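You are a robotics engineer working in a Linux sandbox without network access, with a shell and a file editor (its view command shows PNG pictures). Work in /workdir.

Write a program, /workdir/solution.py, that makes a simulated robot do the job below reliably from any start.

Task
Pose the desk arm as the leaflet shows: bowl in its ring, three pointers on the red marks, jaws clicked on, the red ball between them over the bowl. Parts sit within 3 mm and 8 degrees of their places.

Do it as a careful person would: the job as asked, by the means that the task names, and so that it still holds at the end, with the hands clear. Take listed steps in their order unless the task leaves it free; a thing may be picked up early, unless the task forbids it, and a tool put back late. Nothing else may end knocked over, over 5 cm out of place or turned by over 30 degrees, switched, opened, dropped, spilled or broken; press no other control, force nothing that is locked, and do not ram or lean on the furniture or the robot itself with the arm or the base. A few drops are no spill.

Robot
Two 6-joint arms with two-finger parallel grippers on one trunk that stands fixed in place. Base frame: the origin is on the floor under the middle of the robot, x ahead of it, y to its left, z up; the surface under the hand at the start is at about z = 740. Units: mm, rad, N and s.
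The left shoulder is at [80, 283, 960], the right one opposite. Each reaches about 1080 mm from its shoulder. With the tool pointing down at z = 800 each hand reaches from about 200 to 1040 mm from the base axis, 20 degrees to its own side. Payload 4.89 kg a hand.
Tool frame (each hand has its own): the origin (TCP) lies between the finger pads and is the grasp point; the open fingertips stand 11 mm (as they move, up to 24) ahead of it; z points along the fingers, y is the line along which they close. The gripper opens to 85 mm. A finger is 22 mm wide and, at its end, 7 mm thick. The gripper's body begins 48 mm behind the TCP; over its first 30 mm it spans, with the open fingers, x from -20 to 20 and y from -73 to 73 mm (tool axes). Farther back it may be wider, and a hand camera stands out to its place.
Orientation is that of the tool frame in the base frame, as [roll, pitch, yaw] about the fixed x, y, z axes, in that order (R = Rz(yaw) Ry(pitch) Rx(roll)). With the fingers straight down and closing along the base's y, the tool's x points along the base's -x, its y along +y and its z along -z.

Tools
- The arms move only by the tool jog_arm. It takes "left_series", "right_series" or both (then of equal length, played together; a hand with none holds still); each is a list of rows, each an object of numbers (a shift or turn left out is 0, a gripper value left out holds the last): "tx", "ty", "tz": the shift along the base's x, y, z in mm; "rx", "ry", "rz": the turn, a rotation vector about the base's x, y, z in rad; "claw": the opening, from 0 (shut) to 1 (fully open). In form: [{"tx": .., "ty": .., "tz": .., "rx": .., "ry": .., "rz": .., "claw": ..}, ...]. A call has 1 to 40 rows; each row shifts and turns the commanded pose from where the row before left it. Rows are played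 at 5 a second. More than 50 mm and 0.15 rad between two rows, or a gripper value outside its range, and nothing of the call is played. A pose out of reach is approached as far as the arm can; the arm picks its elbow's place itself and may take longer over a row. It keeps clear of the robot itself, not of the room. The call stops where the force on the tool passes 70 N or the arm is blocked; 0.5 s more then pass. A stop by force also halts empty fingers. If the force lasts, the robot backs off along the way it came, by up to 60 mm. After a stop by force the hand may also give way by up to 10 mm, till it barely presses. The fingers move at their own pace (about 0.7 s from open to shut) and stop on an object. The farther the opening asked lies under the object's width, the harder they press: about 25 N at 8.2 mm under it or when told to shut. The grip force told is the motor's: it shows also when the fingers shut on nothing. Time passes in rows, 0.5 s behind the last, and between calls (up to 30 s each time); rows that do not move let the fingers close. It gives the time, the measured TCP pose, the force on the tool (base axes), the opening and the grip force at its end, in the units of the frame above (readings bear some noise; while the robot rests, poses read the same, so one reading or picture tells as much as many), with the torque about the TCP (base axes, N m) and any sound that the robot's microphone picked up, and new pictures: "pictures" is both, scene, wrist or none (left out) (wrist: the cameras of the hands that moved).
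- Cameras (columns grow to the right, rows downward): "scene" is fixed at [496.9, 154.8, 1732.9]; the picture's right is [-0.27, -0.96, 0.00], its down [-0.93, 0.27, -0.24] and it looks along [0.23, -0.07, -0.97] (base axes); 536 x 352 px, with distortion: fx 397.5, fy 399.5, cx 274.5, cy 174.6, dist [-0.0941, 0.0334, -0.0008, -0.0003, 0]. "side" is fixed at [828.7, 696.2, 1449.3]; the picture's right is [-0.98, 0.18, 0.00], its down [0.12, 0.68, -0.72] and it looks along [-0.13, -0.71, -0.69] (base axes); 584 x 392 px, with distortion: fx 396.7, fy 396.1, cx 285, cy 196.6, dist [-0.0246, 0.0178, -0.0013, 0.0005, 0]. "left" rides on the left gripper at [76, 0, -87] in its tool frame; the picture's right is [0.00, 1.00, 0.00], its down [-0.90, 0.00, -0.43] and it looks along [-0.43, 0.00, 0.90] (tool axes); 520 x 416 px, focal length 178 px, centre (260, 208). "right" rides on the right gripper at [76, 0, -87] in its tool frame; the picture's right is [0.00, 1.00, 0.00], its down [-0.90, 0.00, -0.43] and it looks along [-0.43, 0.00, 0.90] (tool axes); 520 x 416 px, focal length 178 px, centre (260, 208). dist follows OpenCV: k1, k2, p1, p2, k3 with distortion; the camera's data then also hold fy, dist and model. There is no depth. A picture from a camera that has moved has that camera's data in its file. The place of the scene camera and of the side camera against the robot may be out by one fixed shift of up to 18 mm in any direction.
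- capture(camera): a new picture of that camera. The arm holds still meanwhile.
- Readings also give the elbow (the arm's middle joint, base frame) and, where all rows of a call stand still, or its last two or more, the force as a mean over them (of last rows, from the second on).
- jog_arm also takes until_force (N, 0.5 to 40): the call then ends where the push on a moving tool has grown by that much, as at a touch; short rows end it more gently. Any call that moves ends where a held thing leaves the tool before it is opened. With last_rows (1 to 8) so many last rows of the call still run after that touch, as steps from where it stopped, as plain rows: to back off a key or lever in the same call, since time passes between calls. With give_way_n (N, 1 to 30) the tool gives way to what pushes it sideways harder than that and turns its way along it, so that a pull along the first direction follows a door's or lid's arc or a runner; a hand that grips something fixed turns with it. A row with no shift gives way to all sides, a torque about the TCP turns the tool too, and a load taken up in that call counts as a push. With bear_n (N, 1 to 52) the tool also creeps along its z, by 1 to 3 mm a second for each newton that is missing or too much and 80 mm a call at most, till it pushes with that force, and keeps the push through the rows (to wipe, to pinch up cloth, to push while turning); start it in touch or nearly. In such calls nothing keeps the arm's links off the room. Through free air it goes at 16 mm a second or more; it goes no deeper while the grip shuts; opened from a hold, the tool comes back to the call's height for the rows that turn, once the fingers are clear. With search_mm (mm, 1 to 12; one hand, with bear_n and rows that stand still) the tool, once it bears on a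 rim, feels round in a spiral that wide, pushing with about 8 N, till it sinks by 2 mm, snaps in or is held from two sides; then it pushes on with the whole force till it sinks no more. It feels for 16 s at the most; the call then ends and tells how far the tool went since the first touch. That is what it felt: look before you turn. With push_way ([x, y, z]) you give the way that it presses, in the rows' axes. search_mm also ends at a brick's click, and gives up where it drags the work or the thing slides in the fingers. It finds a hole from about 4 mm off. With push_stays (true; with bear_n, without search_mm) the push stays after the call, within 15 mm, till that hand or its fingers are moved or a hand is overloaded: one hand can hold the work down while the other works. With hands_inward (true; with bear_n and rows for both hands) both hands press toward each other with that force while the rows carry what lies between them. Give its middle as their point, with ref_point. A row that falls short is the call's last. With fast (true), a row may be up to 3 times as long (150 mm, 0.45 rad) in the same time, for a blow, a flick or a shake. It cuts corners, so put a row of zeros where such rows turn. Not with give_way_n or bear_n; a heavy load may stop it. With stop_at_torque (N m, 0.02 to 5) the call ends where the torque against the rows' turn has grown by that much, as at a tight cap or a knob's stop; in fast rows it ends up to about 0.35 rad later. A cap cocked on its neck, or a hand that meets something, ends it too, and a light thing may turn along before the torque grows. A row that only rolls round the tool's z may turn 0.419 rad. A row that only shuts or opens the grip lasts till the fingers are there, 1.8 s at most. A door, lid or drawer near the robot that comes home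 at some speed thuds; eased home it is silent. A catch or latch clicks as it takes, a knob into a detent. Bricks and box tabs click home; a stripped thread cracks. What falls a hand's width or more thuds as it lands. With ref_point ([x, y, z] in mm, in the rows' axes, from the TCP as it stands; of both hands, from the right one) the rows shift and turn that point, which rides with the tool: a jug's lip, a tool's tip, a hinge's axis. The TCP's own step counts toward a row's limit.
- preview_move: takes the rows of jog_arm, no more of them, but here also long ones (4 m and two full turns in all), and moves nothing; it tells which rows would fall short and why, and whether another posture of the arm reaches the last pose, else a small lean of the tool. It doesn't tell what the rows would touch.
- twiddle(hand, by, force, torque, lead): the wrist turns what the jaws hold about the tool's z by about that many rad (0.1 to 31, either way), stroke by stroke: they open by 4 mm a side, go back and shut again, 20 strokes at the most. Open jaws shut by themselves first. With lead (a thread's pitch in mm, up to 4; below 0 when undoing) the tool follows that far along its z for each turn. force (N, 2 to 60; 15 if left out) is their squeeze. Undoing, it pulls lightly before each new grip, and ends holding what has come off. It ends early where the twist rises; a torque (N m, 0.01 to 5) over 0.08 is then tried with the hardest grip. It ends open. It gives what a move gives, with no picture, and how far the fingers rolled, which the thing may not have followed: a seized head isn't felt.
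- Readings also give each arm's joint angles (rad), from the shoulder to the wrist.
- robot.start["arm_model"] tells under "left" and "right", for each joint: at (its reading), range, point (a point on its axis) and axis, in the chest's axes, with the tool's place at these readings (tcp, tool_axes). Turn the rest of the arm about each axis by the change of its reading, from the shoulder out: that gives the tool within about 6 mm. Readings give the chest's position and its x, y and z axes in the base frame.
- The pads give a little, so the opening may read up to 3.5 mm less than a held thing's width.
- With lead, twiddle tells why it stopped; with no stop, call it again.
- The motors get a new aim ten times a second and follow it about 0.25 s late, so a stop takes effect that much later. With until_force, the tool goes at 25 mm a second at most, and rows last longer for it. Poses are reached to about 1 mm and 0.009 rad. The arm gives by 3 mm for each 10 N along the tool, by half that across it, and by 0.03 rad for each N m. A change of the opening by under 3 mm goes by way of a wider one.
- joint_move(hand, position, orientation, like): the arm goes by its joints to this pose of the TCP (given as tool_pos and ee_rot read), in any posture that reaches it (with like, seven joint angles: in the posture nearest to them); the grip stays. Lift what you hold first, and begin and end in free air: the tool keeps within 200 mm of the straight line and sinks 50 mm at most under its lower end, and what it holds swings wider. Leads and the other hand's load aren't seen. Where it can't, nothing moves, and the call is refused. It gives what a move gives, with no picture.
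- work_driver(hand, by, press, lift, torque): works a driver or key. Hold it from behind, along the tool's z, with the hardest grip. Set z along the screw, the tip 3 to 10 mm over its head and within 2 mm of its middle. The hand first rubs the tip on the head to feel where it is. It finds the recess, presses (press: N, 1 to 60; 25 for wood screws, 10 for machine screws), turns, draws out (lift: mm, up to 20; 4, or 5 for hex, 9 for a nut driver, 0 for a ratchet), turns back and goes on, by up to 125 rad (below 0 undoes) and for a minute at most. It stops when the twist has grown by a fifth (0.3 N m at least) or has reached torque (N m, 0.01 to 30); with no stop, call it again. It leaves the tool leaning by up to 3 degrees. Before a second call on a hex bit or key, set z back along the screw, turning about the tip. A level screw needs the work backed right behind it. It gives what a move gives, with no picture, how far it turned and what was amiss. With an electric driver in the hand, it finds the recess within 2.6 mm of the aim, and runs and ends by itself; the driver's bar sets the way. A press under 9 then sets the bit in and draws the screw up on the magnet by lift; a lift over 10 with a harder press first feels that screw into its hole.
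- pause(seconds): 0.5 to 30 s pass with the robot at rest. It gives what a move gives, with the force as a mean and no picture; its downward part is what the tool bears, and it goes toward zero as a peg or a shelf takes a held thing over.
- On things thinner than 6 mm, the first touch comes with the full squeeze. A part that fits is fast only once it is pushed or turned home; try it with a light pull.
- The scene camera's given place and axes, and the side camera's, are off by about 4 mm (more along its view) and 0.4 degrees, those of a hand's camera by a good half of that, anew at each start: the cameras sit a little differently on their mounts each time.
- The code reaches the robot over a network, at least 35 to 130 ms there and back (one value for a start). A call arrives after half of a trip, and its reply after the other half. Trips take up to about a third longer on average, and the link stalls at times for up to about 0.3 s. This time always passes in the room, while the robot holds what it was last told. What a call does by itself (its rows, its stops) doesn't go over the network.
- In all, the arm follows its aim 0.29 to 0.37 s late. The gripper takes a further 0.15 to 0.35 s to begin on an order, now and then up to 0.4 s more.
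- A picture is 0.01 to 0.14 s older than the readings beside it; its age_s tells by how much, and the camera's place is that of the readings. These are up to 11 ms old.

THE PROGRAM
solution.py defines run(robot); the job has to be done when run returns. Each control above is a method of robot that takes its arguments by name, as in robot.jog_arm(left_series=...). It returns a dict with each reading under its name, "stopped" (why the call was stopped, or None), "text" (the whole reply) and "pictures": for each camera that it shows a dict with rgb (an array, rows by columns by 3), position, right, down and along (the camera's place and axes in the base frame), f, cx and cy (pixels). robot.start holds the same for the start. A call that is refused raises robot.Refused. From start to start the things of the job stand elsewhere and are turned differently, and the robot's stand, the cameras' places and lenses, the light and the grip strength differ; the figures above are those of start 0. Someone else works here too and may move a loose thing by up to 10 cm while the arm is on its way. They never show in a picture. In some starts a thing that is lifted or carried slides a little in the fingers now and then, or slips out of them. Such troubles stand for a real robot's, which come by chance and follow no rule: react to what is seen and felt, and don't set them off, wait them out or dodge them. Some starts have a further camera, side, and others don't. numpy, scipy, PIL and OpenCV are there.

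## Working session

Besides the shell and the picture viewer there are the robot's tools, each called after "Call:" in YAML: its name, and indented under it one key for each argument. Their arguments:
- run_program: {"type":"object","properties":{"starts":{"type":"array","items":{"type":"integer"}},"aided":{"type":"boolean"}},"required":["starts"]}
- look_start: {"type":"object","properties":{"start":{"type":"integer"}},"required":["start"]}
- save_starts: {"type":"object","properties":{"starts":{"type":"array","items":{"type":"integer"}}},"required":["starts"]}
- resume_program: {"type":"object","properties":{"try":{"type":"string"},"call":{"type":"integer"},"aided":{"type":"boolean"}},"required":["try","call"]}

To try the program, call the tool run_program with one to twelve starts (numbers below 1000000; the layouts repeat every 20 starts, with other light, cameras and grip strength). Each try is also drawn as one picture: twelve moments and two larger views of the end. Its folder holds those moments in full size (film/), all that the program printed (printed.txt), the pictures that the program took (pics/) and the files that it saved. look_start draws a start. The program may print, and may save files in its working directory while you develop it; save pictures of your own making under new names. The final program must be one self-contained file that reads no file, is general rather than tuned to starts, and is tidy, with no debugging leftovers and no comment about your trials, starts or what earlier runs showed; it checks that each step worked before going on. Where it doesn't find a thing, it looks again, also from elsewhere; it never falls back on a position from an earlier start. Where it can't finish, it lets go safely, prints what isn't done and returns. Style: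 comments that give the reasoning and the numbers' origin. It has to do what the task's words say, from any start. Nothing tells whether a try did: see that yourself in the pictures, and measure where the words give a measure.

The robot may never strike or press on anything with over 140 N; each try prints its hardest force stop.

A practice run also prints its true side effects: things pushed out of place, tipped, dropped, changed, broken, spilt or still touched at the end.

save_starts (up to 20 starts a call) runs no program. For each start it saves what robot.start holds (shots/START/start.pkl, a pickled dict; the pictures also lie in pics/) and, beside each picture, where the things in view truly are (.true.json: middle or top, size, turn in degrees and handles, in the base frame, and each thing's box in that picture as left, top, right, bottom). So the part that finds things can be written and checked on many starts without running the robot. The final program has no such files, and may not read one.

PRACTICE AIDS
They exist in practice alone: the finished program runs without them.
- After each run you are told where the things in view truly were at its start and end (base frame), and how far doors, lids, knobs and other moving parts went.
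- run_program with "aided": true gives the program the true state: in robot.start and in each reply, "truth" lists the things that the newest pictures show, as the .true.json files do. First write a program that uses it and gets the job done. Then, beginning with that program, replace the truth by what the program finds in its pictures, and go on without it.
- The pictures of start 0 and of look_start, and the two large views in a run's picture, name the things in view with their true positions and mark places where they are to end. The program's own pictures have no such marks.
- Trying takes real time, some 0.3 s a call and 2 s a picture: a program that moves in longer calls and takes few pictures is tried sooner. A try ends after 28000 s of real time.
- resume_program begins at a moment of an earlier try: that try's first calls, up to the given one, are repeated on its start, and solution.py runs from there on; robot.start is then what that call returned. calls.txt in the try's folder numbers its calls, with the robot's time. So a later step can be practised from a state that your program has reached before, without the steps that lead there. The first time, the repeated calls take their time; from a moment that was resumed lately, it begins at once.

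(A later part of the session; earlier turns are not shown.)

```bash
cd /workdir && cp old/src_017/g_job.py src/ && diff -r old/src_017 src; cat src/a_head.py; cat src/f_hand.py
```

```text
"""Pose the desk arm as its leaflet shows.

The steps keep the leaflet's order: bowl into its ring; upper arm, forearm and turntable to their red
marks; both jaws onto their posts; the red ball onto the jaws' pegs.

Things are found roughly by colour in pictures from the hand cameras, and then exactly by fitting the
edges of a solid model to those pictures. The same fit calibrates the cameras on the fixed board,
measures what the fingers hold, and checks each step. Lengths are in mm, angles in degrees, poses are
4x4 matrices in the base frame.
"""
import contextlib
import itertools
from collections import namedtuple
from functools import lru_cache, partial
from operator import itemgetter

import cv2
import numpy as np
from scipy.spatial import ConvexHull, cKDTree
from scipy.spatial.transform import Rotation

X, Y, Z = np.eye(3)


class Trouble(Exception):
    """A step did not work out; the message says why."""


# ---------------------------------------------------------------- geometry

def unit(v):
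    return np.asarray(v, float) / np.linalg.norm(v)


def shift(x=0.0, y=0.0, z=0.0):
    pose = np.eye(4)
    pose[:3, 3] = x, y, z
    return pose


def turn(axis, degrees=1.0):
    pose = np.eye(4)
    pose[:3, :3] = Rotation.from_rotvec(np.radians(degrees) * np.asarray(axis, float)).as_matrix()
    return pose


def nudge(six):
    """A small change of pose: three shifts and a rotation vector in degrees."""
    return shift(*six[:3]) @ turn(six[3:])


def inverse(pose):
    return np.linalg.inv(pose)


def apply(pose, points):
    return np.asarray(points, float) @ pose[:3, :3].T + pose[:3, 3]


def heading(vector):
    return np.degrees(np.arctan2(vector[1], vector[0]))


def angle_between(a, b):
    return np.degrees(np.arccos(np.clip(unit(a) @ unit(b), -1, 1)))


def wrap(degrees):
    return (degrees + 180) % 360 - 180


def rotation_between(a, b):
    """The rotation vector, in rad, that turns pose a as b is turned."""
    return Rotation.from_matrix(b[:3, :3] @ a[:3, :3].T).as_rotvec()


def gap(a, b):
    """Distance and angle between two poses."""
    return np.linalg.norm(a[:3, 3] - b[:3, 3]), np.degrees(np.linalg.norm(rotation_between(a, b)))


def moved_to(pose, point):
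    """The same orientation at another point."""
    return shift(*point - pose[:3, 3]) @ pose


# ---------------------------------------------------------------- the robot's hands

DOWN = turn(Y, 180)            # fingers down, closing along y, the camera on the robot's side
CAMERA = (76, 0, -87)          # the hand camera in the tool frame
FULL_OPENING = 85
SHIFTS, TURNS = ("tx", "ty", "tz"), ("rx", "ry", "rz")


def tool_pose(point, yaw=0.0, lean=0.0):
    """Fingers down at a point, the camera looking along yaw; lean tips the fingers that way too."""
    return shift(*point) @ turn(Z, yaw) @ turn(Y, -lean) @ DOWN


def pinch(point, width, yaw=0.0, lean=0.0):
    """The tool pose whose fingertips end at a point when they hold something of this width."""
    return tool_pose(point, yaw, lean) @ shift(z=-fingertip(width))


def viewpoint(target, yaw, lean, distance):
    """The tool pose whose camera is `distance` from the target and has it clear of the fingers."""
    return tool_pose(target, yaw, lean) @ shift(z=-distance) @ shift(*np.negative(CAMERA))


class Link:
    """The robot and its latest readings; not every reply brings all of them."""

    def __init__(self, robot):
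        self.robot, self.readings, self.heard = robot, dict(robot.start), ""

    def call(self, control, **arguments):
        try:
            reply = getattr(self.robot, control)(**arguments)
        except self.robot.Refused as refusal:
            raise Trouble(f"{control} was refused: {refusal}") from None
        self.readings.update(reply)
        self.heard += "".join(line for line in reply["text"].splitlines() if line.startswith("heard"))
        return reply


class Hand:
    """One of the robot's arms, with its gripper and camera."""

    def __init__(self, link, side):
        self.link, self.side = link, side
        self.sign = 1 if side == "left" else -1
        # The arm's plane stands about 140 mm outside the given shoulder, as the elbow's readings show.
        self.shoulder = np.array([60, 420 * self.sign, 960])
        self.mount = np.zeros(6)       # the camera's calibration, shared with all its views
        self.board = None              # where this hand finds the board; the hands differ by a millimetre

    def reading(self, name):
        return np.array(self.link.readings[f"{self.side}_{name}"], float)

    @property
    def pose(self):
        pose = shift(*self.reading("tool_pos"))
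        pose[:3, :3] = Rotation.from_euler("xyz", self.reading("ee_rot")).as_matrix()
        return pose

    @property
    def opening(self):
        return float(self.reading("opening"))

    def roll(self, pose):
        """The turn about the vertical, counted without passing the wrist's stop behind the hand."""
        middle = -20 * self.sign
        (a, b), (c, d) = (pose @ inverse(DOWN))[:2, :2]
        return middle + wrap(heading((a + d, c - b)) - middle)

    def arm(self, pose):
        """The line from the shoulder to the wrist, for the tool at this pose."""
        return apply(pose, (0, 0, -WRIST_LENGTH)) - self.shoulder

    def stretch(self, pose):
        """How far the wrist is from the shoulder at this pose; the arm is straight at about 920 mm."""
        return np.linalg.norm(self.arm(pose))

    def shape(self, pose, opening):
        """The hand at a pose as a scene. The wrist's housings lie toward the shoulder, however the tool rolls."""
        wrist = pose @ shift(z=-WRIST_LENGTH)
        across = unit(np.cross(Z, self.arm(pose)))
        back = unit(np.cross(across, pose[:3, 2]))
        wrist[:3, :3] = np.column_stack([back, across, np.cross(back, across)])
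        return [(gripper(round(opening, 1)) + MOUNTING, pose), (WRIST, wrist)]

    def stages(self, way, step, degrees):
        """Poses at most `step` mm and `degrees` apart on the straight lines through a list of poses."""
        stages = way[:1]
        for start, goal in zip(way, way[1:]):
            roll = self.roll(goal) - self.roll(start)
            tilt = np.degrees(rotation_between(start, turn(Z, -roll) @ goal))
            count = 1 + int(max(gap(start, goal)[0] / step, (abs(roll) + np.linalg.norm(tilt)) / degrees))
            stages += [moved_to(turn(Z, roll * t) @ turn(tilt, t) @ start, (1 - t) * start[:3, 3] + t * goal[:3, 3])
                       for t in np.linspace(0, 1, count + 1)[1:]]
        return stages

    def rows(self, poses, step, degrees=7.5):
        """Rows that lead from here through the poses; a row may have 50 mm and 8.6 degrees at most."""
        stages = self.stages([self.pose, *poses], step, degrees)
        return [dict(zip(SHIFTS + TURNS, map(float, np.r_[b[:3, 3] - a[:3, 3], rotation_between(a, b)])))
                for a, b in zip(stages, stages[1:])]

    def play(self, rows, **options):
        """Play rows, and two still ones so that the readings settle. Returns why it stopped, if it did."""
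        rows = rows + [{}, {}]
        for first in range(0, len(rows), 40):
            reply = self.link.call("jog_arm", **{f"{self.side}_series": rows[first:first + 40]}, **options)
            if reply["stopped"]:
                return reply["stopped"]
        return None

    def move(self, *poses, step=40, **options):
        """Go through the poses in straight lines, and check that the hand has arrived."""
        stopped = self.play(self.rows(poses, step), **options)
        distance, angle = gap(self.pose, poses[-1])
        if stopped or distance > 12 or angle > 5:
            raise Trouble(f"the {self.side} hand ended {distance:.0f} mm from its aim: {stopped or 'out of reach'}")

    def slide(self, way, **options):
        """One small shift. Returns why it stopped, if it did."""
        return self.play([dict(zip(SHIFTS, map(float, way)))], **options)

    def settle(self, pose, within=0.4):
        """Take out the millimetre or so that friction in the robot's joints leaves after a move."""
        for _ in range(5):
            miss = pose[:3, 3] - self.pose[:3, 3]
            if np.linalg.norm(miss) < within:
                return
            self.slide(0.7 * miss)

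    def raised(self, pose, height, slant):
        """The pose raised to a height over the table, if it is lower, and drawn in by `slant` times the rise."""
        rise = max(0, TABLE + height - pose[2, 3])
        return shift(*slant * rise * unit((self.shoulder - pose[:3, 3])[:2]), rise) @ pose

    def reaches(self, *poses):
        """The preview passes poses that the stretched arm misses by a centimetre, so ask for 18 mm more."""
        farther = [shift(*18 * unit(self.arm(pose))) @ pose for pose in poses]
        try:
            reply = self.link.call("preview_move", **{f"{self.side}_series": self.rows(farther, 400, 60)})
        except Trouble:
            return False
        return "every row is in reach" in reply["text"]

    def grip(self, opening):
        """Open to this width, or with 0 squeeze. Returns the width that the fingers stopped at."""
        self.play([{"claw": opening / FULL_OPENING}])
        return self.opening

    def force(self):
        """The force on the resting tool as a mean, since one reading has 0.5 N of noise."""
        self.play([{}] * 4)
        return self.reading("force")

    def look(self):
        picture = self.link.call("capture", camera=self.side)["pictures"][self.side]
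        return View(picture, self.pose, self.opening, self.mount)
```

```bash
cd /workdir && sed -n 1,420p src/g_job.py
```

```text
# ---------------------------------------------------------------- what is known of the bench

# Camera yaw and lean for a close look at a part, in the order of choice.
LOOKS = ((0, 30), (-90, 0), (0, 0), (60, 30), (-90, 30), (90, 0), (-45, 15), (0, 18), (-75, 18), (150, 0),
         (-150, 0), (-150, 30), (120, 30))


class Bench:
    """The board, the desk arm and the loose parts, and the ways of looking at them."""

    def __init__(self, robot):
        self.link = Link(robot)
        self.left, self.right = Hand(self.link, "left"), Hand(self.link, "right")
        self.hand = self.right
        # On the colour circle the bowl's blue is at 225 degrees, orange at 22 and red at 355.
        # Tipped over, the bowl lies on its wall, which slopes by 27 degrees at the height of its weight.
        self.bowl = Thing("bowl", BOWL, tint(225, 20), (1,), 70, resting(BOWL, np.eye(4), turn(Y, 63)), yaw_step=10,
                          pitch=3, turns=(1, 1, 0), shell=BOWL_SHELL)
        self.orange = Thing("orange jaw", jaw(-1), tint(22, 12), (1, 0, 1, 0, 0), 16, jaw_rests(-1), yaw_step=6)
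        self.white = Thing("white jaw", jaw(1), paleness, (1, 0, 1, -0.2, -0.2), 16, jaw_rests(1), yaw_step=6)
        self.ball = Thing("red ball", BALL, tint(355, 12), (1,), 17, [shift(z=BALL_RADIUS)], turns=(0, 0, 0))
        self.joints = FOLDED.copy()
        self.measured_by = None    # the hand that has measured the joints since the desk arm was last touched
        self.riders = set()        # the parts that ride on the forearm
        self.held = None           # the part in the fingers
        self.in_hand = np.eye(4)   # its pose in the tool frame

    @property
    def board(self):
        return self.hand.board

    def place(self, thing, joints=None):
        """Where a part belongs, as the desk arm stands now or at these joints."""
        if thing is self.bowl:
            return self.board @ shift(*RING)
        link = forearm(self.board, self.joints if joints is None else joints)
        if thing is self.ball:
            # Midway between the jaws and their pegs, it rests on the four pegs' corners.
            return link @ shift(SEAT[0] + 42.1, 0, SEAT[2] + 15.4)
        return link @ shift(*SEAT * (1, 1 if thing is self.orange else -1, 1))

    def assembly(self, joints):
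        """The desk arm's links and the parts that ride on them, as a scene."""
        return desk_arm(self.board, joints) + [(thing.solids, self.place(thing, joints)) for thing in self.riders]

    def parts(self, but=None):
        """The loose parts that have been found and are not in the fingers, as a scene."""
        return [(thing.shell, thing.pose) for thing in (self.bowl, self.orange, self.white, self.ball)
                if thing.pose is not None and thing not in (but, self.held, *self.riders)]

    def scene(self, but=None):
        return [(BOARD, self.board)] + self.assembly(self.joints) + self.parts(but)

    def room(self, pose, opening, but=None):
        """The gap between the hand at this pose, with what it holds, and everything known."""
        obstacles = self.scene(but) + [(SURROUNDINGS, self.board)]
        load = [(self.held.solids, pose @ self.in_hand)] if self.held else []
        return min(clearance(*piece, obstacles) for piece in self.hand.shape(pose, opening) + load)

    def free(self, way, opening, spare):
        """Whether a way has `spare` mm of room all along, or about as much as at its ends."""
        needed = max(0, min(spare, *(self.room(end, opening) - 1 for end in (way[0], way[-1]))))
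        return all(self.room(pose, opening) >= needed for pose in self.hand.stages(way, 20, 10))

    def route(self, goal, *then):
        """A way up, across and down for the empty hand, or None if that or the poses after it are out of reach.

        Low and slanting ways spare the arm's reach. At 120 mm the fingertips pass over the bowl, at 225
        over the raised desk arm.
        """
        hand = self.hand
        for height, slant in ((120, 0.5), (120, 0), (225, 0.5), (225, 0)):
            way = [hand.raised(pose, height, slant) for pose in (hand.pose, goal)] + [goal]
            if self.board is None or (height, slant) == (225, 0) or self.free([hand.pose] + way, hand.opening, 18):
                return way if hand.reaches(*way[1:], *then) else None

    def park(self):
        """Take the hand up and back to its own side, away from the work and from the other hand."""
        aside = tool_pose((340, 560 * self.hand.sign, TABLE + 290))
        self.hand.move(*self.route(aside) or [self.hand.raised(self.hand.pose, 225, 0.5), aside])

    def look_at(self, target, distances, ways, count, thing=None):
        """Pictures of a point from the first `count` stands that are free; ways are yaws and leans on the board.

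        If the point lies on a thing, nothing else may stand in the line of sight.
        """
        hand, views = self.hand, []
        screens = [(solid, inverse(pose)) for solids, pose in self.scene(thing) for solid in solids if thing]
        for distance, (yaw, lean) in itertools.product(distances, ways):
            if len(views) == count:
                break
            pose = viewpoint(target, heading(self.board[:, 0]) + yaw, lean, distance)
            eye = apply(pose, CAMERA)
            if (not any(solid.hides(apply(back, eye), apply(back, [target])) for solid, back in screens)
                    and all(self.room(shift(z=z) @ pose, hand.opening) > 15 for z in (0, 35, 70, 110))
                    and (way := self.route(pose))):
                hand.move(*way)
                views.append(hand.look())
        return views

    def overviews(self, y):
        """Pictures of the table from high up, one by one; each shows about 550 by 1100 mm of it."""
        for x, aside, lean in ((610, 0, 8), (520, -120, 0), (760, 100, 20), (640, 250, 8), (640, -250, 8)):
            if way := self.route(viewpoint((x, y + aside, TABLE), 0, lean, 480)):
                self.hand.move(*way)
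                yield self.hand.look()

    def use(self, hand):
        """Work with this hand from now on; the other one waits out of the way."""
        if hand is not self.hand:
            self.park()
            self.hand = hand

    def surveyed(self):
        return self.left.board is not None and self.right.board is not None

    def survey(self):
        """Find the board with one more hand. Both do it first, while the board is bare and the desk arm low."""
        known = [] if self.left.board is None else [self.left.board]
        self.use(self.right if known else self.left)
        self.hand.grip(40)
        if not any(map(self.calibrate, itertools.chain(known, self.board_guesses()))):
            raise Trouble("the board was not found")

    def board_guesses(self):
        """Rough poses of the board: a pale plate with a dark ring and dial, anywhere in reach and at any turn."""
        stencil = BOARD[:2] + [slab(circle(41, RING[:2]), (12, 13))]
        plate = Thing("board", stencil, paleness, (1, 0.2, 1), PLATE, yaw_step=3, pitch=4)

        def refine(view, guess):
            numbers, share = fit([view], lambda n: [(BOARD, guess @ shift(*n[:2]) @ turn(Z, n[2]))],
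                                 (0, 0, 0), (10, 10, 3), desk_arm(guess, self.joints))
            return guess @ shift(*numbers[:2]) @ turn(Z, numbers[2]), share

        for view in self.overviews(-30):
            guesses = plate.spot(view, (700, -50), 480, np.eye(4))[:3]
            board, share = best_fit(refine(view, guess) for guess in guesses)
            # From so far off, and before the camera is calibrated, a slightly poorer fit has to do.
            if share > 0.62:
                yield board

    def calibrate(self, guess):
        """Fit the camera's mount, the board and the joints together. Views from all round part the
        mount's sideways error from the board's place; upright and leaning ones its depth from the height."""
        def scene(numbers):
            board = guess @ shift(*numbers[6:9]) @ turn(Z, numbers[9])
            return [(BOARD, board)] + desk_arm(board, numbers[10:])

        hand, middle, share = self.hand, apply(guess, (10, 90, 40)), 0
        stands = ((250, [(0, 0), (0, 12), (0, 24)]), (190, [(-30, 40), (-10, 35), (10, 30)]),
                  (200, [(-110, 5), (-80, 10), (-60, 20), (-100, 25)]),
                  (200, [(110, 5), (80, 10), (60, 20), (100, 25)]), (190, [(45, 35), (20, 35)]))
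        hand.board = guess
        try:
            views = [view for distance, ways in stands for view in self.look_at(middle, [distance], ways, 1)]
        finally:
            hand.board = None
        if len(views) >= 3:
            # The numbers: six for the mount, the board's x, y, z and turn, and the three joints.
            numbers, share = fit(views, scene, np.r_[np.zeros(10), self.joints],
                                 [4] * 3 + [0.5] * 3 + [8, 8, 1, 2] + [3] * 3, (), WIDE,
                                 lambda view, numbers: view.given @ nudge(numbers[:6]))
        if share > GOOD_FIT:
            hand.mount[:], hand.board, self.joints = numbers[:6], scene(numbers)[0][1], numbers[10:]
        return share > GOOD_FIT

    def read_joints(self, views):
        """Fit the joints to the views; the jaws, once they are on, double the forearm's lever for that.
        If the arm is not near where it should be, search for it link by link."""
        hiding = [(BOARD, self.board)] + self.parts()
        if self.held:
            hiding.append((self.held.solids, self.hand.pose @ self.in_hand))

        def fit_links(count, start):
            return fit(views, lambda n: self.assembly(n)[:count], start, [5] * 3, hiding, WIDE)

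        joints, share = fit_links(None, self.joints)
        if share < GOOD_FIT or np.abs(joints - self.joints).max() > 4:
            # No joint has more than 45 degrees to go, and a wide fit draws in from 4 degrees off.
            found, offsets = self.joints, sorted(range(-48, 49, 8), key=abs)
            for count, joint in zip((1, 2, None), np.eye(3)):
                fits = [fit_links(count, found + offset * joint) for offset in offsets]
                found, found_share = max(fits, key=SHARE)
            if found_share > max(share, GOOD_FIT):
                joints, share = found, found_share
        if share < 0.6:
            raise Trouble("the desk arm was not made out")
        self.joints = joints

    def look_at_arm(self, distance):
        """The shoulder and elbow show best from the dials' side, the turntable from above."""
        middle, across = apply(forearm(self.board, self.joints), (10, 0, 0)), self.joints[0]
        side = [(across + yaw, lean) for lean in (50, 35) for yaw in (0, -25, 25)]
        top = [(across + yaw * self.hand.sign, lean) for lean in (0, 15, 28) for yaw in (-90, 0, -45)]
        views = (self.look_at(middle, (distance + 10, distance + 50), side, 1)
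                 + self.look_at(middle, (distance, distance + 40), top, 1))
        if not views:
            raise Trouble("there is no way to look at the desk arm")
        self.read_joints(views)

    def measure_joints(self):
        """Measure the desk arm from close by. If it is not made out, first find it from where all of it shows."""
        if self.measured_by is self.hand:
            return
        try:
            self.look_at_arm(170)
        except Trouble:
            self.look_at_arm(290)
            self.look_at_arm(170)
        self.measured_by = self.hand

    def floor(self, point):
        """The height over the table of what a part would lie on at a point: bowl, plate or table."""
        if self.bowl.pose is not None and np.linalg.norm((point - self.bowl.pose[:3, 3])[:2]) < 45:
            return self.bowl.pose[2, 3] - TABLE + 6
        return PLATE * (BOARD[0].clearance(apply(inverse(self.board), [(*point[:2], TABLE + PLATE / 2)])) < 0)

    def spot(self, thing, view, centre, radius, rest):
        """The two likeliest poses of a part in a view, slid along the line of sight onto their floors."""
        poses = []
        for pose in thing.spot(view, centre, radius, rest):
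            middle = apply(pose, corners_of(thing.solids).mean(0))
            sight = view.camera[:3, 3] - middle
            # What seems to lie farther off than the leaflet's foot is printed on it.
            if apply(inverse(self.board), middle)[0] < 260:
                poses.append(shift(*sight * self.floor(middle) / sight[2]) @ pose)
        return poses[:2]

    def fit_thing(self, thing, views, guess, spread, reaches):
        """The pose of a part near a guess, free by `spread` along and about its own axes, and the share."""
        numbers, share = fit(views, lambda n: [(thing.solids, guess @ nudge(n))], np.zeros(6),
                             spread * thing.freedom, self.scene(but=thing), reaches)
        return guess @ nudge(numbers), share

    def examine(self, thing, guess, again=True):
        """Two close looks at where a part is thought to be. Sets its pose, and tells whether it is there."""
        thing.pose = guess
        middle = apply(guess, corners_of(thing.solids).mean(0))
        views = self.look_at(middle + 4 * Z, (240, 300) if thing is self.bowl else (140, 190, 240), LOOKS, 2, thing)
        thing.pose = None
        # The search is 160 mm wide to each side, since the part may have been moved by 100.
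        spotted = (pose for rest in thing.rests for view in views[::-1]
                   for pose in self.spot(thing, view, middle, 160, rest))
        starts = itertools.chain([guess], spotted) if len(views) == 2 else ()
        spread = 6, 6, 4, 4, 4, 6
        pose, share = best_fit(self.fit_thing(thing, views, start, spread, reaches)
                               for start in starts for reaches in (WIDE[1:], NARROW))
        if share > 0.5 and thing in (self.orange, self.white):
            # Rolled by half a turn, a jaw shows the same edges but for its pegs. So both ways fit; the right
            # one does better, by a tenth or so.
            both = pose, pose @ shift(z=16) @ turn(X, 180)
            pose, share = max((self.fit_thing(thing, views, start, spread, NARROW) for start in both), key=SHARE)
        # A doubtful fit, or one far from where the camera was aimed, gets a better look.
        if share > 0.5 and again and (share < GOOD_FIT or gap(pose, guess)[0] > 40):
            return self.examine(thing, pose, again=False)
        if share > GOOD_FIT:
            thing.pose = pose
        return share > GOOD_FIT

    def find(self, thing):
        """Look where a part was last, then where it would have fallen from there, then over the whole table."""
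        last, thing.pose = thing.pose, None
        if last is not None:
            fall = last[2, 3] - TABLE - self.floor(last[:3, 3])
            if self.examine(thing, last) or fall > 50 and self.examine(thing, shift(z=8 - fall) @ last):
                return
        # The search is 900 mm wide; it centres on the board's right end for the bowl, its left one for the rest.
        centre = apply(self.board, (-60, -100 if thing is self.bowl else 250, 0))
        for view in self.overviews(centre[1]):
            if any(self.examine(thing, guess) for guess in self.spot(thing, view, centre, 450, thing.rests[0])):
                return
        raise Trouble(f"the {thing.name} was not found")


# ---------------------------------------------------------------- handling the loose parts

# A way to hold a part: the tool's pose on it, its width between the pads, the pose to bring it to, and by
# how much the width may read otherwise; the pads' give alone makes up to 3.5 mm.
Hold = namedtuple("Hold", "grip width goal slack", defaults=[3.5])
# The room that the hand must have to pick a part up, and the play between the part and the open fingers:
# first with a safe margin, then in a tight corner. Only as a last resort may the hand brush something;
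# its model is drawn wide, the light bowl gives way, and the descent stops at a touch.
CLEAR, BRUSHING = ((1.5, 12), (0.4, 7)), ((-2, 7), (-4, 7))
RETREAT = 50                   # how far the opened hand draws back along its fingers
# In the board's frame: a spot beyond the bowl where a carried jaw has room to turn, and spots to put a part down.
STATION = (-88, 328)
SPOTS = ((-88, 355), (-170, 340), (-10, 355), (-90, 430), (-200, 240), (-180, 430))


class Handling(Bench):
    """Picking parts up, carrying them and setting them down."""

    def __init__(self, robot):
        super().__init__(robot)
        self.trail = []            # the tool poses by which the held part has come

    def check_still_there(self, thing):
        """Someone may have moved the part since it was found."""
        pose, share = self.fit_thing(thing, [self.hand.look()], thing.pose, (1, 1, 0.5, 0.3, 0.3, 1), (4, 2, 2))
        if share < 0.5 or gap(pose, thing.pose)[0] > 2.5:
            raise Trouble(f"the {thing.name} is no longer where it was seen")

    def pick(self, thing, holds, margins=CLEAR):
        """Take a part with the first hold that is free and in reach, here and at its goal. Returns it, or None."""
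        hand = self.hand
        # A grip that has failed twice is given up.
        holds = [hold for hold in holds if sum(max(gap(hold.grip, grip)) < 3 for grip in thing.missed) < 2]
        for (margin, play), hold in itertools.product(margins, holds):
            down, opening = thing.pose @ hold.grip, max(hold.width + play, 26)
            above = down @ shift(z=-45)
            descent = down, down @ shift(z=-20), above, shift(z=40) @ above
            if (all(self.room(pose, opening, but=thing) > margin for pose in descent)
                    and self.room(hold.goal @ hold.grip, hold.width + 7, but=thing) > 0.3
                    and (way := self.route(above, down, hold.goal @ hold.grip @ shift(z=-RETREAT)))):
                break
        else:
            return None
        hand.grip(opening)
        hand.move(*way)
        self.check_still_there(thing)
        thing.missed.append(hold.grip)
        hand.move(down, step=5, until_force=4)
        self.check_still_there(thing)
        hand.settle(down)
        if abs(hand.grip(0) - hold.width) > hold.slack:
            raise Trouble(f"the fingers shut to {hand.opening:.0f} mm on the {thing.name}")
        thing.missed.clear()
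        self.held, self.in_hand, self.trail = thing, inverse(hand.pose) @ thing.pose, [hand.pose]
        return hold

    def check_hold(self):
        """Measure how the part sits in the fingers: it may have slid along the pads or swung between them."""
        thing, view = self.held, self.hand.look()
        if self.hand.opening < 1.5:
            raise Trouble(f"the {thing.name} has left the fingers")
        # It swings about the pads' middle, and its weight draws it mostly out along the fingers.
        pads = self.hand.pose @ shift(z=16)
        starts = [(x, 0, z, 0, 0, 0) for x, z in ((0, 0), (0, 5), (5, 0), (-5, 0), (0, 12))]
        if thing is self.ball:
            spread = 4, 0.5, 4, 0.01, 0.01, 0.01
        else:
            spread = (4, 1, 4, 4, 8, 3) if thing is self.bowl else (4, 0.5, 4, 0.5, 8, 0.5)
            starts += [(0, 0, 0, 0, swing, 0) for swing in (10, -10, 22, -22)]

        def pose(numbers):
            return pads @ nudge(numbers) @ shift(z=-16) @ self.in_hand

        numbers, share = best_fit(fit([view], lambda n: [(thing.solids, pose(n))], start, spread, self.scene(), reaches)
                                  for start in starts for reaches in (WIDE[1:], NARROW))
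        if share < GOOD_FIT:
            raise Trouble(f"the {thing.name} does not sit right in the fingers")
        self.in_hand = inverse(self.hand.pose) @ pose(numbers)

    def holding_at(self, pose):
        """The tool pose that puts the held part at this pose."""
        return pose @ inverse(self.in_hand)

    def carry(self, *poses):
        """Take the held part through these poses, at 125 mm a second. It may slide 20 mm out along the fingers
        at any moment; on a leg where it could then catch on something, go slowly and stop at a touch."""
        hand, slid = self.hand, shift(z=20) @ self.in_hand
        for goal in map(self.holding_at, poses):
            nearest = min(clearance(self.held.solids, pose @ slid, self.scene())
                          for pose in hand.stages([hand.pose, goal], 20, 10))
            guard = {"until_force": 6} if nearest < 10 else {}
            hand.move(goal, step=25, **guard)
            self.trail.append(goal)

    def bring(self, goal, detours):
        """Carry the held part to a goal as low as there is room, so that it would not fall far.

        It goes by the first free one of the detours (lists of points on the board), and rises at its end.
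        """
        hand, start = self.hand, self.hand.pose @ self.in_hand
        bottom = apply(start, corners_of(self.held.solids))[:, 2].min() - TABLE
        # It is drawn out along the fingers, the way that was found free for them.
        upward = hand.pose[:3, 2] / hand.pose[2, 2]
        # These heights pass over the ring, the dial, the bowl and the raised desk arm.
        for height, detour in itertools.product((28, 45, 100, 190), detours):
            lifted = shift(*upward * max(height - bottom, 16)) @ start
            points = [apply(self.board, (x, y, 0)) for x, y in detour]
            way = [lifted] + [moved_to(goal, (x, y, lifted[2, 3])) for x, y, _ in points]
            way += [moved_to(goal, (*way[-1][:2, 3], max(goal[2, 3], lifted[2, 3]))), goal]
            tools = [self.holding_at(pose) for pose in way]
            if self.free(tools, hand.opening, 8) and hand.reaches(*tools):
                return self.carry(*way)
        raise Trouble(f"there is no free way for the {self.held.name}")

    def hover(self, pose, height):
        """Hold the part this high over a pose, provided that the hand can set it down there and draw back."""
        aim = self.holding_at(pose)
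        if not self.hand.reaches(shift(z=height) @ aim, aim @ shift(z=-RETREAT)):
            raise Trouble(f"the {self.held.name} has swung so far that its place is out of the hand's reach")
        self.carry(shift(z=height) @ pose)

    def lower(self, pose, beyond, force, guided=-np.inf):
        """Take the held part down in small steps, till it bears `force`, snaps, or is `beyond` mm under the pose.

        The hand steers over the pose. Below the height `guided` it yields to sideways push instead,
        at the 0.15 mm a newton by which the robot gives; such a push would jam the part on its guide.
        """
        hand, aim = self.hand, self.holding_at(pose)
        free, self.link.heard = hand.force(), ""
        for _ in range(40):
            miss, push = aim[:3, 3] - hand.pose[:3, 3], hand.reading("force") - free
            touch = push[2] > force - 1 and hand.force()[2] - free[2] > force
            if touch or miss[2] > beyond or "snap" in self.link.heard:
                return
            aside = 0.4 * miss[:2] if -miss[2] > guided else 0.15 * push[:2]
            if stopped := hand.slide([*aside, -np.clip(-miss[2] / 3, 0.7, 1.5)]):
                raise Trouble(f"the {self.held.name} was not set down: {stopped}")

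    def release(self, opening):
        """Open the fingers and draw back along them."""
        hand = self.hand
        if self.held:
            self.held.pose, self.held = hand.pose @ self.in_hand, None
        hand.grip(min(opening, FULL_OPENING))
        hand.play(hand.rows([hand.pose @ shift(z=-RETREAT)], 10))
```

```bash
cd /workdir && sed -n 421,900p src/g_job.py
```

```text
    def let_go(self):
        """After trouble: put back what the fingers still hold by the way it came, open them and draw away."""
        hand = self.hand
        if self.held and hand.opening > 1.5:
            hand.play(hand.rows([shift(z=10) @ hand.pose] + self.trail[::-1], 20), until_force=3)
        if hand.reading("gripper_force") > 2 or hand.pose[2, 3] < TABLE + 200 or self.held:
            self.release(max(hand.opening + 7, 20))

    def set_aside(self, thing, margins=CLEAR):
        """Put a part that lies tipped or hemmed in on a free spot. Tells whether there was a way to hold it."""
        others = [apply(inverse(self.board), pose[:3, 3])[:2] for _, pose in self.parts(but=thing)]
        # 115 mm from the next part, two jaws can't touch however they are turned.
        spot = max(SPOTS, key=lambda spot: min([115] + [np.linalg.norm(spot - other) for other in others]))
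        point = apply(self.board, (*spot, 0))
        if thing is self.ball:
            hold = self.pick(thing, self.ball_holds(shift(*point + BALL_RADIUS * Z)), margins)
        else:
            rolling, plain = self.jaw_holds(thing, point)
            hold = self.pick(thing, rolling, margins) or self.pick(thing, plain, margins)
        if hold:
            self.bring(shift(z=12) @ hold.goal, [[spot], [STATION, spot]])
            self.lower(hold.goal, 1, 2)
            self.release(hold.width + 10)
        return hold is not None

    @staticmethod
    def jaw_holds(jaw, point):
        """Holds to lay a jaw down at a point: ones that roll a tipped jaw toward upright, and plain ones.

        To roll it, the hand pinches it end to end leaning one way, and lets go leaning the other way.
        That gives 75 degrees; the jaw falls the rest of the quarter turn by itself.
        """
        middle, roll = shift(24, 0, 8), np.degrees(np.arctan2(jaw.pose[2, 1], jaw.pose[2, 2]))
        # The fingers close level; a jaw that leans on something lies flat on their pads afterwards.
        level, quarters = middle @ turn(X, -roll), round(roll / 90)

        def laid(roll, height):
            # Lying across the robot's front, it leaves the hand room to lean either way.
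            across = turn(Z, np.copysign(90, jaw.pose[1, 0]))
            return shift(*point + height * Z) @ across @ turn(X, roll) @ inverse(middle)

        rolling, plain, senses = [], [], {0: (), 1: (-1,), -1: (1,)}.get(quarters, (1, -1))
        for height, lean, sense, yaw in itertools.product((14, 17), (38, 45, 30), senses, (90, -90)):
            # A finger's lower corner stands 11 mm aside of its tip; it is to come just under the jaw's axis.
            side = -sense * np.sign(yaw)
            corner = pinch((0, 0, -2 if quarters % 2 else -6), 68, yaw, side * lean) @ shift(-11 * side)
            rolling.append(Hold(level @ corner, 68, laid(roll + 75 * sense, height)))
        # A plain hold takes the hub, 18 mm wide, or the blade, 6 mm wide, just over the pegs.
        for lean, yaw, (x, z) in itertools.product((0, 15, -15, 28, -28, 40, -40), (180, 0),
                                                   ((-22, -5), (-16, -1), (-9, -1), (14, -0.5))):
            grip = level @ pinch((x, 0, z + abs(lean) / 5), 17, yaw, lean)
            plain.append(Hold(grip, 17, laid(roll, 11 if quarters % 2 else 9), slack=14))
        return rolling, plain

    def bowl_holds(self, goal):
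        """Pinches of the rim, with the fingers along the wall's 15 degree slope.

        They begin on the robot's side or, if the bowl lies tipped, where the rim is highest. Farther down
        a tipped rim the fingers come slantwise, to keep the hand off the table; they then span more of
        the wall's curve, so they take it less deep and stay wider apart.
        """
        bowl = self.bowl
        tipped = angle_between(bowl.pose[:3, 2], Z) > 25
        bowl.pose = bowl.pose @ turn(Z, heading(-bowl.pose[2] if tipped else bowl.pose[0]))
        rim, sides = shift(-63.5, 0, 69) @ turn(Y, -15) @ turn(Z, 90) @ DOWN, (0, 30, -30, 60, -60, 90, -90)
        if not tipped:
            return [Hold(turn(Z, side) @ rim, 4.5, goal) for side in sides]
        return [Hold(turn(Z, side) @ rim @ turn(Y, side / 2) @ shift(z=-abs(side) / 15), 4.5 + abs(side) / 30,
                     goal @ turn(Z, -side)) for side in sides]

    def ball_holds(self, goal):
        """Holds up to 7 mm past the ball's middle. Whichever way it is taken, it arrives with the fingers
        straight down and closing along the goal's x axis."""
        self.ball.pose = shift(*self.ball.pose[:3, 3])
        takes = [(yaw, lean, 7 - lean / 20) for lean in (0, 15, 30, 45)
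                 for yaw in (0, -45, 45, -90, 90, -135, 135, 180)]
        # In or beside the bowl there is only room for a shallow hold that closes along the wall.
        outward = heading(self.ball.pose[:, 3] - self.bowl.pose[:, 3])
        takes += [(outward + side, lean, 4) for lean in (0, 10, -10, 17, -17, 35, -35) for side in (0, 180)]
        arrival = goal @ tool_pose((0, 0, 0), -90)
        return [Hold(take @ shift(z=depth - fingertip(26)), 26, arrival @ inverse(take))
                for yaw, lean, depth in takes for take in [tool_pose((0, 0, 0), yaw, lean)]]


# ---------------------------------------------------------------- the job

class Job(Handling):
    """The leaflet's steps, each as a check and an action."""

    def __init__(self, robot):
        super().__init__(robot)
        self.swung_aside = False   # whether the desk arm was turned away to get at a fallen part
        self.corrections = 0       # how often in a row the pointers were found off their marks

    def bowl_placed(self):
        """Well within the task's 3 mm, and level: on the ring's edge it would lean by more than 3 degrees."""
        self.find(self.bowl)
        return gap(self.bowl.pose, self.place(self.bowl))[0] < 2.2 and angle_between(self.bowl.pose[:3, 2], Z) < 3

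    def move_bowl(self):
        """Carry the bowl round the desk arm to its ring. If the desk arm is in the way, only turn that aside."""
        for hand in (self.right, self.left):
            self.use(hand)
            goal = shift(*self.place(self.bowl)[:3, 3])
            if hold := self.pick(self.bowl, self.bowl_holds(goal)):
                break
        else:
            if self.joints[0] < ASIDE[0] + 5:
                raise Trouble("there is no room to take hold of the bowl")
            self.pose_arm(ASIDE)
            return
        x, y, _ = apply(inverse(self.board), self.bowl.pose[:3, 3])
        # Even if it slides down, the bowl misses the plate 160 mm before the turntable's axis and 130 beside it,
        # and it misses the ring if it crosses 32 mm over the plate.
        front = (-160, RING[1])
        self.bring(shift(z=32) @ hold.goal,
                   [[RING[:2]], [(min(x, -160), y), front], [(x, -130), (-160, -130), front]])
        # The bowl hangs askew from its rim: measure that, set it upright over the ring, and do both once more.
        for height in (10, 3):
            self.check_hold()
            upright = goal @ turn(Z, heading((self.hand.pose @ self.in_hand)[:, 0]))
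            self.hover(upright, height)
        self.hand.settle(self.holding_at(shift(z=height) @ upright))
        self.lower(upright, 4, 3)
        self.release(20)

    def use_nearer_hand(self):
        """Work with the hand on whose side the forearm's block is."""
        self.use(self.left if apply(self.board, (0, 125, 0))[1] > 0 else self.right)

    def arm_posed(self):
        """The pointers within 1.2 degrees, and the ball's seat within 2 mm, which leaves 1 mm for the measure.
        So small a correction can get lost in the pads' give, so after three tries 2.5 mm will do."""
        if self.measured_by is None:
            self.use_nearer_hand()
            self.measure_joints()
        miss = gap(self.place(self.ball), self.place(self.ball, MARKS))[0]
        posed = np.abs(self.joints - MARKS).max() < 1.2 and miss < (2 if self.corrections < 3 else 2.5)
        self.corrections = 0 if posed else self.corrections + 1
        return posed

    def pose_arm(self, goal=MARKS):
        """Hold the forearm's block and lead it along the joints' arcs, one joint after the other.

        Pinched fore and aft, the block can't swing between the pads. With the jaws on there is no room
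        for that, but a pinch from the sides does for the turntable and for small corrections.
        """
        self.use_nearer_hand()
        self.measure_joints()
        hand = self.hand
        stages = [np.where(done, goal, self.joints) for done in ((0, 1, 0), (0, 1, 1), (1, 1, 1))]
        # The block is 35 mm long, with its middle at 54.1, and 52 mm wide over its straps.
        grips = [(pinch((54.1, -lean / 4, -5.5 + lean / 5), 35, -90, lean), 42, 35) for lean in (0, 12, 18)]
        grips += [(pinch((52, 0, -5 + lean / 8), 52, yaw, lean), 62, 52) for yaw, lean in ((0, 0), (0, 20), (180, 20))]
        for grip, opening, width in grips:
            poses = [forearm(self.board, joints) @ grip for joints in [self.joints] + stages]
            above = poses[0] @ shift(z=-45)
            # The hold twists on the way, which can take up 25 mm of the robot's reach.
            if (min(self.room(pose, opening) for pose in (above, poses[0])) > 0.3
                    and max(map(hand.stretch, poses[1:])) < 895
                    and (way := self.route(above, *poses, poses[-1] @ shift(z=-RETREAT)))):
                break
        else:
            raise Trouble("there is no way to take hold of the forearm")
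        hand.grip(opening)
        hand.move(*way)
        hand.settle(above)
        self.measured_by = None
        hand.move(poses[0], step=5, until_force=3)
        hand.settle(poses[0])
        if abs(hand.grip(0) - width) > 3:
            raise Trouble(f"the fingers shut to {hand.opening:.0f} mm on the forearm")
        # Only the last stage has to be exact; forcing the last degrees earlier would just twist the hold.
        for stage, within in zip(stages, (5, 5, 0.35)):
            self.lead(grip, stage, within)
        self.release(opening)

    def lead(self, grip, goal, within):
        """The pads give, so the links lag by a few degrees: look after every 16 and make up for it.

        That tips the hand against the block. Past 14 degrees the opened fingers would catch on it, and
        every degree can cost 4 mm of reach; so a twisted hold is given up for a new one.
        """
        hand = self.hand
        for _ in range(9):
            miss = goal - self.joints
            largest = np.abs(miss).max()
            if largest < within:
                return
            hold = inverse(forearm(self.board, self.joints)) @ hand.pose
            shares = np.linspace(0, min(1, 16 / largest), 2 + int(min(largest, 16) / 2))[1:]
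            path = self.joints + np.outer(shares, miss)
            way = [forearm(self.board, joints) @ hold for joints in path]
            if gap(hold, grip)[1] > 14 or not hand.reaches(way[-1]):
                raise Trouble("the hold on the forearm has twisted")
            hand.move(*way, until_force=35)
            self.joints = path[-1]
            self.read_joints([hand.look()])

    def seated(self, thing):
        """Whether a jaw or the ball sits in its place. A jaw must have been heard to snap, too; the ball
        has no other rest within 4 mm of the pegs' middle."""
        self.use(self.left)
        self.measure_joints()
        put_on = thing in self.riders
        if put_on:
            self.riders.remove(thing)
            thing.pose = self.place(thing)
        self.find(thing)
        distance, angle = gap(thing.pose, self.place(thing))
        sits = distance < 4 if thing is self.ball else put_on and distance < 3 and angle < 6
        if sits:
            self.riders.add(thing)
        return sits

    def put_on(self, thing):
        """Put a jaw or the ball in its place. If it lies so that this can't be done, take one step toward
        it: lay it down elsewhere, or first turn the desk arm away from over it and afterwards back."""
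        if self.swung_aside:
            self.find(self.bowl)
            if not (self.set_aside(thing) or self.set_aside(thing, BRUSHING)):
                raise Trouble(f"there is no room to take hold of the {thing.name}")
            self.swung_aside = False
        elif np.abs(self.joints - MARKS).max() > 3:
            self.pose_arm()
        elif not (self.lay_ball() if thing is self.ball else self.mount_jaw(thing)) and not self.set_aside(thing):
            self.pose_arm(ASIDE)
            self.swung_aside = True

    def mount_jaw(self, jaw):
        """Pinch the hub's sides and push it down its post till it snaps; that takes 2 to 3 N.
        Tells whether there was a way to hold it."""
        holds = [Hold(pinch((2, 0, 3.5 + abs(lean) / 5), 18, yaw, lean), 18, self.place(jaw))
                 for yaw in (180, 0) for lean in (0, 15, -15, 28, -28)]
        # If the jaw swings in the fingers, leaning by 25 degrees for it takes up to 120 mm of the robot's reach.
        holds.sort(key=lambda hold: max(self.hand.stretch(hold.goal @ hold.grip), 800))
        if angle_between(jaw.pose[:3, 2], Z) > 40 or not self.pick(jaw, holds):
            return False
        self.bring(shift(z=22) @ self.place(jaw), [[STATION]])
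        self.measured_by = None
        # If it misses the post, measure again; after that try a little to each side.
        for offset in ((0, 0), (0, 0), (0.8, 0), (-0.8, 0), (0, 0.8), (0, -0.8)):
            self.check_hold()
            seat = self.place(jaw) @ shift(*offset)
            self.hover(seat, 15)
            self.lower(seat, 3.5, 3.5, guided=8)
            if "snap" in self.link.heard:
                self.riders.add(jaw)
                self.release(25)
                return True
            self.hand.move(shift(z=18) @ self.hand.pose, step=3)
            self.read_joints([self.hand.look()])
        raise Trouble(f"the {jaw.name} did not click on")

    def lay_ball(self):
        """Let go just over the pegs, as 3 N would push the desk arm down.
        Tells whether there was a way to hold it."""
        if hold := self.pick(self.ball, self.ball_holds(self.place(self.ball))):
            self.bring(shift(z=25) @ hold.goal, [[STATION]])
            self.check_hold()
            self.measured_by = None
            self.hover(hold.goal, 6)
            self.lower(hold.goal, -1.5, 1.5)
            self.riders.add(self.ball)
            self.release(33)
        return hold is not None

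    def steps(self):
        """Each step's name, check and action. Pressing on the desk arm can shift it, setting it right can shake
        the ball, and fetching a fallen part can push the bowl; so what was done before is checked again."""
        def mounting(thing):
            return partial(self.seated, thing), partial(self.put_on, thing)

        bowl, pointers = (self.bowl_placed, self.move_bowl), (self.arm_posed, self.pose_arm)
        return [("find the board", self.surveyed, self.survey),
                ("set the bowl into its ring", *bowl),
                ("turn the pointers to the red marks", *pointers),
                ("click the orange jaw on", *mounting(self.orange)),
                ("click the white jaw on", *mounting(self.white)),
                ("check the bowl with the jaws on", *bowl),
                ("check the pointers with the jaws on", *pointers),
                ("lay the red ball between the jaws", *mounting(self.ball)),
                ("check the bowl with the ball on", *bowl),
                ("check the pointers with the ball on", *pointers),
                ("check the ball", *mounting(self.ball)),
                ("check the pointers a last time", *pointers)]

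    def achieve(self, check, act):
        """Act till the check holds. Each round looks anew, so it also mends what has slipped or been moved."""
        for _ in range(12):
            try:
                if check():
                    return True
                act()
            except Trouble as trouble:
                print("Trouble:", trouble)
                with contextlib.suppress(Trouble):
                    self.let_go()
        return False


def run(robot):
    """Work through the steps; if one can't be done, say what is left and draw the hand away."""
    job = Job(robot)
    steps = job.steps()
    while steps and job.achieve(*steps[0][1:]):
        del steps[0]
    for name, _, _ in steps:
        print("Not done:", name)
    try:
        job.park()
    except Trouble as trouble:
        print("Not done: draw the hand away;", trouble)
```

```bash
cd /workdir && sed -i 's/        for _ in range(12):\n            try/XX/' src/g_job.py && grep -n "range(12)" src/g_job.py; cat src/b_solid.py src/c_models.py
```

```text
710:        for _ in range(12):
# ---------------------------------------------------------------- solid models

class Solid:
    """A convex piece of a part, given by its corners.

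    edges: "all" (outline and creases), "outline", or "none" for a rough piece that is only in the way.
    """

    def __init__(self, corners, edges="all"):
        self.corners = np.asarray(corners, float)
        self.edges = edges
        hull = ConvexHull(self.corners)
        self.faces = hull.equations
        self.planes = np.unique(self.faces.round(5), axis=0)
        shared = [(f, g, k) for f, row in enumerate(hull.neighbors) for k, g in enumerate(row) if f < g]
        self.sides = np.array([(f, g) for f, g, _ in shared])
        self.ends = np.array([self.corners[np.delete(hull.simplices[f], k)] for f, _, k in shared])
        bend = np.prod(self.faces[self.sides, :3], axis=1).sum(1)
        # Faces that meet at under 60 degrees are facets of a round surface and show no edge.
        self.crease = (bend < 0.5) & (edges == "all")

    def seen_edges(self, eye):
        facing = (self.faces[:, :3] @ eye + self.faces[:, 3] > 0)[self.sides].sum(1)
        return self.ends[((facing == 1) | (facing == 2) & self.crease) & (self.edges != "none")]

    def hides(self, eye, points):
        """Whether the lines from the eye to the points meet this piece, with a margin if it is rough."""
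        outside = self.planes[:, :3] @ eye + self.planes[:, 3] - (1.5 if self.edges == "none" else 0.05)
        rate = (points - eye) @ self.planes[:, :3].T + 1e-9
        cross = -outside / rate
        return np.where(rate < 0, cross, 0).max(1).clip(0) < np.where(rate > 0, cross, 1).min(1).clip(max=1)

    def clearance(self, points):
        """How far all the points lie beyond one of the faces: never more than their true distance."""
        return (points @ self.planes[:, :3].T + self.planes[:, 3]).min(0).max()


def clearance(solids, pose, scene):
    """A lower bound, up to 20 mm, for the gap between posed solids and a scene: a list of (solids, pose)."""
    least = 20
    for pieces, other in scene:
        there = inverse(other) @ pose
        corners = apply(there, corners_of(solids))
        for b in pieces:
            if b.clearance(corners) < least:
                back = apply(inverse(there), b.corners)
                least = min(least, *(max(a.clearance(back), b.clearance(apply(there, a.corners))) for a in solids))
    return least


def corners_of(solids):
    return np.vstack([solid.corners for solid in solids])


def box(xs, ys, zs, edges="all"):
    return Solid(list(itertools.product(xs, ys, zs)), edges)


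def circle(radius, centre=(0, 0), count=48):
    angles = np.linspace(0, 2 * np.pi, count, endpoint=False)
    return np.asarray(centre) + radius * np.column_stack([np.cos(angles), np.sin(angles)])


def slab(outline, zs, edges="all"):
    """An outline in the x-y plane, drawn out along z."""
    return Solid([(x, y, z) for x, y in outline for z in zs], edges)


def cheek(outline, ys, edges="all"):
    """An outline in the x-z plane, drawn out along y."""
    return Solid([(x, y, z) for x, z in outline for y in ys], edges)


def wedge(angle, tip, foot, width):
    """The outline of a pointer or mark on a dial, with its tip and foot at these radii."""
    along = np.array([np.cos(np.radians(angle)), np.sin(np.radians(angle))])
    across = np.array([-along[1], along[0]]) * width / 2
    return [tip * along, foot * along + across, foot * along - across]


def strap(length, radius):
    """The outline of a link with round ends."""
    return np.vstack([circle(radius, (x, 0), 20) for x in (0, length)])


def lathed(profile, count=40):
    """A body round the z axis, from pairs of height and radius."""
    return Solid([(x, y, z) for z, radius in profile for x, y in circle(radius, count=count)], "outline")


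# The sizes below were measured by fitting these solids to close pictures of the kit.
# The board's frame stands on the table under the turntable's axis. A link's frame has x along the
# link and y toward the dials. Pieces that touch are drawn 0.1 mm apart, so both keep their edges.

TABLE = 740                                # its height, as the task gives it
PLATE = 8                                  # the board's thickness
RING = np.array([-51.4, 192.1, PLATE])     # the middle of the bowl's ring
FOLDED = np.array([-30.0, 0.0, 0.0])       # turntable, upper arm, forearm in the leaflet's first picture
MARKS = np.array([15.0, 45.0, 45.0])       # the same at the red marks
ASIDE = np.array([-30.0, 45.0, 45.0])      # the same, raised but turned away from over the bowl
SEAT = np.array([86.1, 19.0, -7.0])        # where the orange jaw sits on the forearm; the white one is opposite

BOARD = [box((-107.1, 128.6), (-71.7, 251.6), (0, PLATE)),                  # plate
         slab(circle(47.2, RING[:2]), (8.1, 12.5), "outline"),              # ring
         slab(circle(58), (29.4, 31.4)),                                    # dial
         slab(wedge(195, 44.1, 56.6, 13.2), (31.5, 31.6)),                  # its red mark
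         box((-30, 30), (-30, 30), (10, 27), "none")]                       # its foot
TURNTABLE = [slab(circle(32.9), (31.5, 39.2)),                              # disc
             slab(wedge(90, 45.7, 31.9, 8.9), (31.9, 35.7)),                # pointer
             box((-16.1, 16.1), (-15.4, 15.4), (39.3, 83.3)),               # shoulder block
             cheek(circle(30, (0, 70)), (16, 17.1))]                        # dial
UPPER_ARM = [cheek(strap(100, 11.7), (18, 21)), cheek(strap(100, 11.7), (-21, -18)),
             box((45.4, 113.5), (-17.7, 17.7), (-13.4, 13.4)),              # block between the two straps
             cheek(circle(30, (100, 0)), (21.3, 22.4)),                     # dial
             cheek(wedge(90, 23.6, 11.8, 10), (18.5, 20.5))]                # pointer
FOREARM = [cheek(strap(55.3, 11.7), (23, 26)), cheek(strap(55.3, 11.7), (-26, -23)),
           box((36.5, 71.7), (-22.7, 22.7), (-12.8, 12.8)),                 # block between the two straps
           box((71.8, 97.9), (-29.8, 29.8), (-12.4, -7.6)),                 # shelf
           cheek(wedge(90, 23.6, 11.8, 10), (23.3, 25.7)),                  # pointer
           box((82.2, 90), (15.1, 22.9), (-7.5, 3.3), "outline"),           # posts for the jaws
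           box((82.2, 90), (-22.9, -15.1), (-7.5, 3.3), "outline")]
# To keep clear of: the table, the balls' tray with the yellow and the green one, and a sloping face
# behind which the leaflet's easel stands.
SURROUNDINGS = [box((-900, 900), (-900, 900), (-50, 0), "none"), box((78, 122), (285, 435), (0, 4), "none"),
                *(slab(circle(13, (100, y), 12), (4, 31), "none") for y in (310, 410)),
                cheek(((135, 0), (255, 265), (400, 265), (400, 0)), (60, 550), "none")]

BOWL_PROFILE = (0, 31), (12, 43.1), (30, 52.5), (52, 60.3), (75.9, 66.9)    # heights and radii
BOWL = [lathed(BOWL_PROFILE)]
# The same as a shell, for what may fall into it. It is drawn thin: brushed from inside, the light bowl gives way.
BOWL_SHELL = [slab(circle(31, count=12), (0, 3), "none"),
              *(Solid([(x, y, z) for z, radius in tier for inset in (0, 0.5)
                       for x, y in circle(radius - inset, count=24)[[k - 2, k - 1, k]]], "none")
                for tier in (BOWL_PROFILE[:2], BOWL_PROFILE[1:3], BOWL_PROFILE[2:]) for k in range(0, 24, 2))]
BALL_RADIUS = 13
BALL = [lathed([(-13.1 * np.cos(a), 13.1 * np.sin(a)) for a in np.radians(np.arange(5, 180, 10))], 36)]


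def jaw(peg_side):
    """Hub, mouth of its square hole, blade and two pegs; the origin is at the hole's lower end."""
    return [box((-10, 10), (-9, 9), (0, 16)),
            box((-4.5, 4.5), (-4.5, 4.5), (16.1, 16.15), "outline"),
            box((10.1, 58), (-3, 3), (0, 16)),
            *(box((x - 3, x + 3), (3.1 * peg_side, 12.2 * peg_side), (0.1, 6), "outline") for x in (32.6, 51.6))]


def resting(solids, *turns):
    """The poses of a part that lies on the plane z = 0, turned in these ways."""
    return [shift(z=-apply(pose, corners_of(solids))[:, 2].min()) @ pose for pose in turns]


def jaw_rests(peg_side):
    """How a jaw can lie: upright, upside down, on its back, and in two ways on its pegs."""
    return resting(jaw(peg_side), np.eye(4), turn(X, 180), turn(Y, 7) @ turn(X, 90 * peg_side),
                   turn(Y, -5) @ turn(X, -90 * peg_side), turn(Y, 3) @ turn(X, -120 * peg_side))


def desk_arm(board, joints):
    """The three moving links as a scene."""
    turntable = board @ turn(Z, 90 + joints[0])
    upper = turntable @ shift(z=70) @ turn(Y, -joints[1])
    return [(TURNTABLE, turntable), (UPPER_ARM, upper), (FOREARM, upper @ shift(100) @ turn(Y, joints[2]))]


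def forearm(board, joints):
    return desk_arm(board, joints)[-1][1]


def fingertip(opening):
    """How far the tips stand ahead of the TCP: on their 57 mm links they swing from 11 mm, open, to 24, shut."""
    return 24.2 - 57 + np.sqrt(57 ** 2 - (opening / 2 - 5.5) ** 2)


@lru_cache
def gripper(opening):
    """The palm, the fingers and their inner and outer links in the tool's frame."""
    tip, half = fingertip(opening), opening / 2
    finger = ((half, tip), (half + 7.5, tip), (half + 9, tip - 16), (half + 14, tip - 24), (half + 14, tip - 38),
              (half, tip - 38))
    inner = ((half, tip - 38), (half + 15, tip - 38), (half + 15, tip - 50), (20, -80), (3, -75))
    outer = ((half, tip - 38), (half + 24, tip - 38), (half + 32, tip - 46), (67, -70), (67, -90), (40, -100))
    return [box((-20, 20), (-40, 40), (-78, -48), "none"),
            *(Solid([(x, side * y, z) for x in (-width, width) for y, z in outline], "none")
              for width, outline in ((11, finger), (20, inner), (15, outer)) for side in (-1, 1))]


# Out of the camera's sight: the gripper's body, its flange and the camera's housing in the tool's frame,
# and the housings of the robot's wrist, whose axes cross this far behind the TCP (from its arm model).
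WRIST_LENGTH = 242
MOUNTING = [slab(circle(44, count=8), (-140, -78), "none"), slab(circle(55, count=8), (-240, -140), "none"),
            box((38, 104), (-24, 24), (-130, -92), "none")]
WRIST = [box((-50, 150), (-175, 175), (-50, 50), "none")]
```

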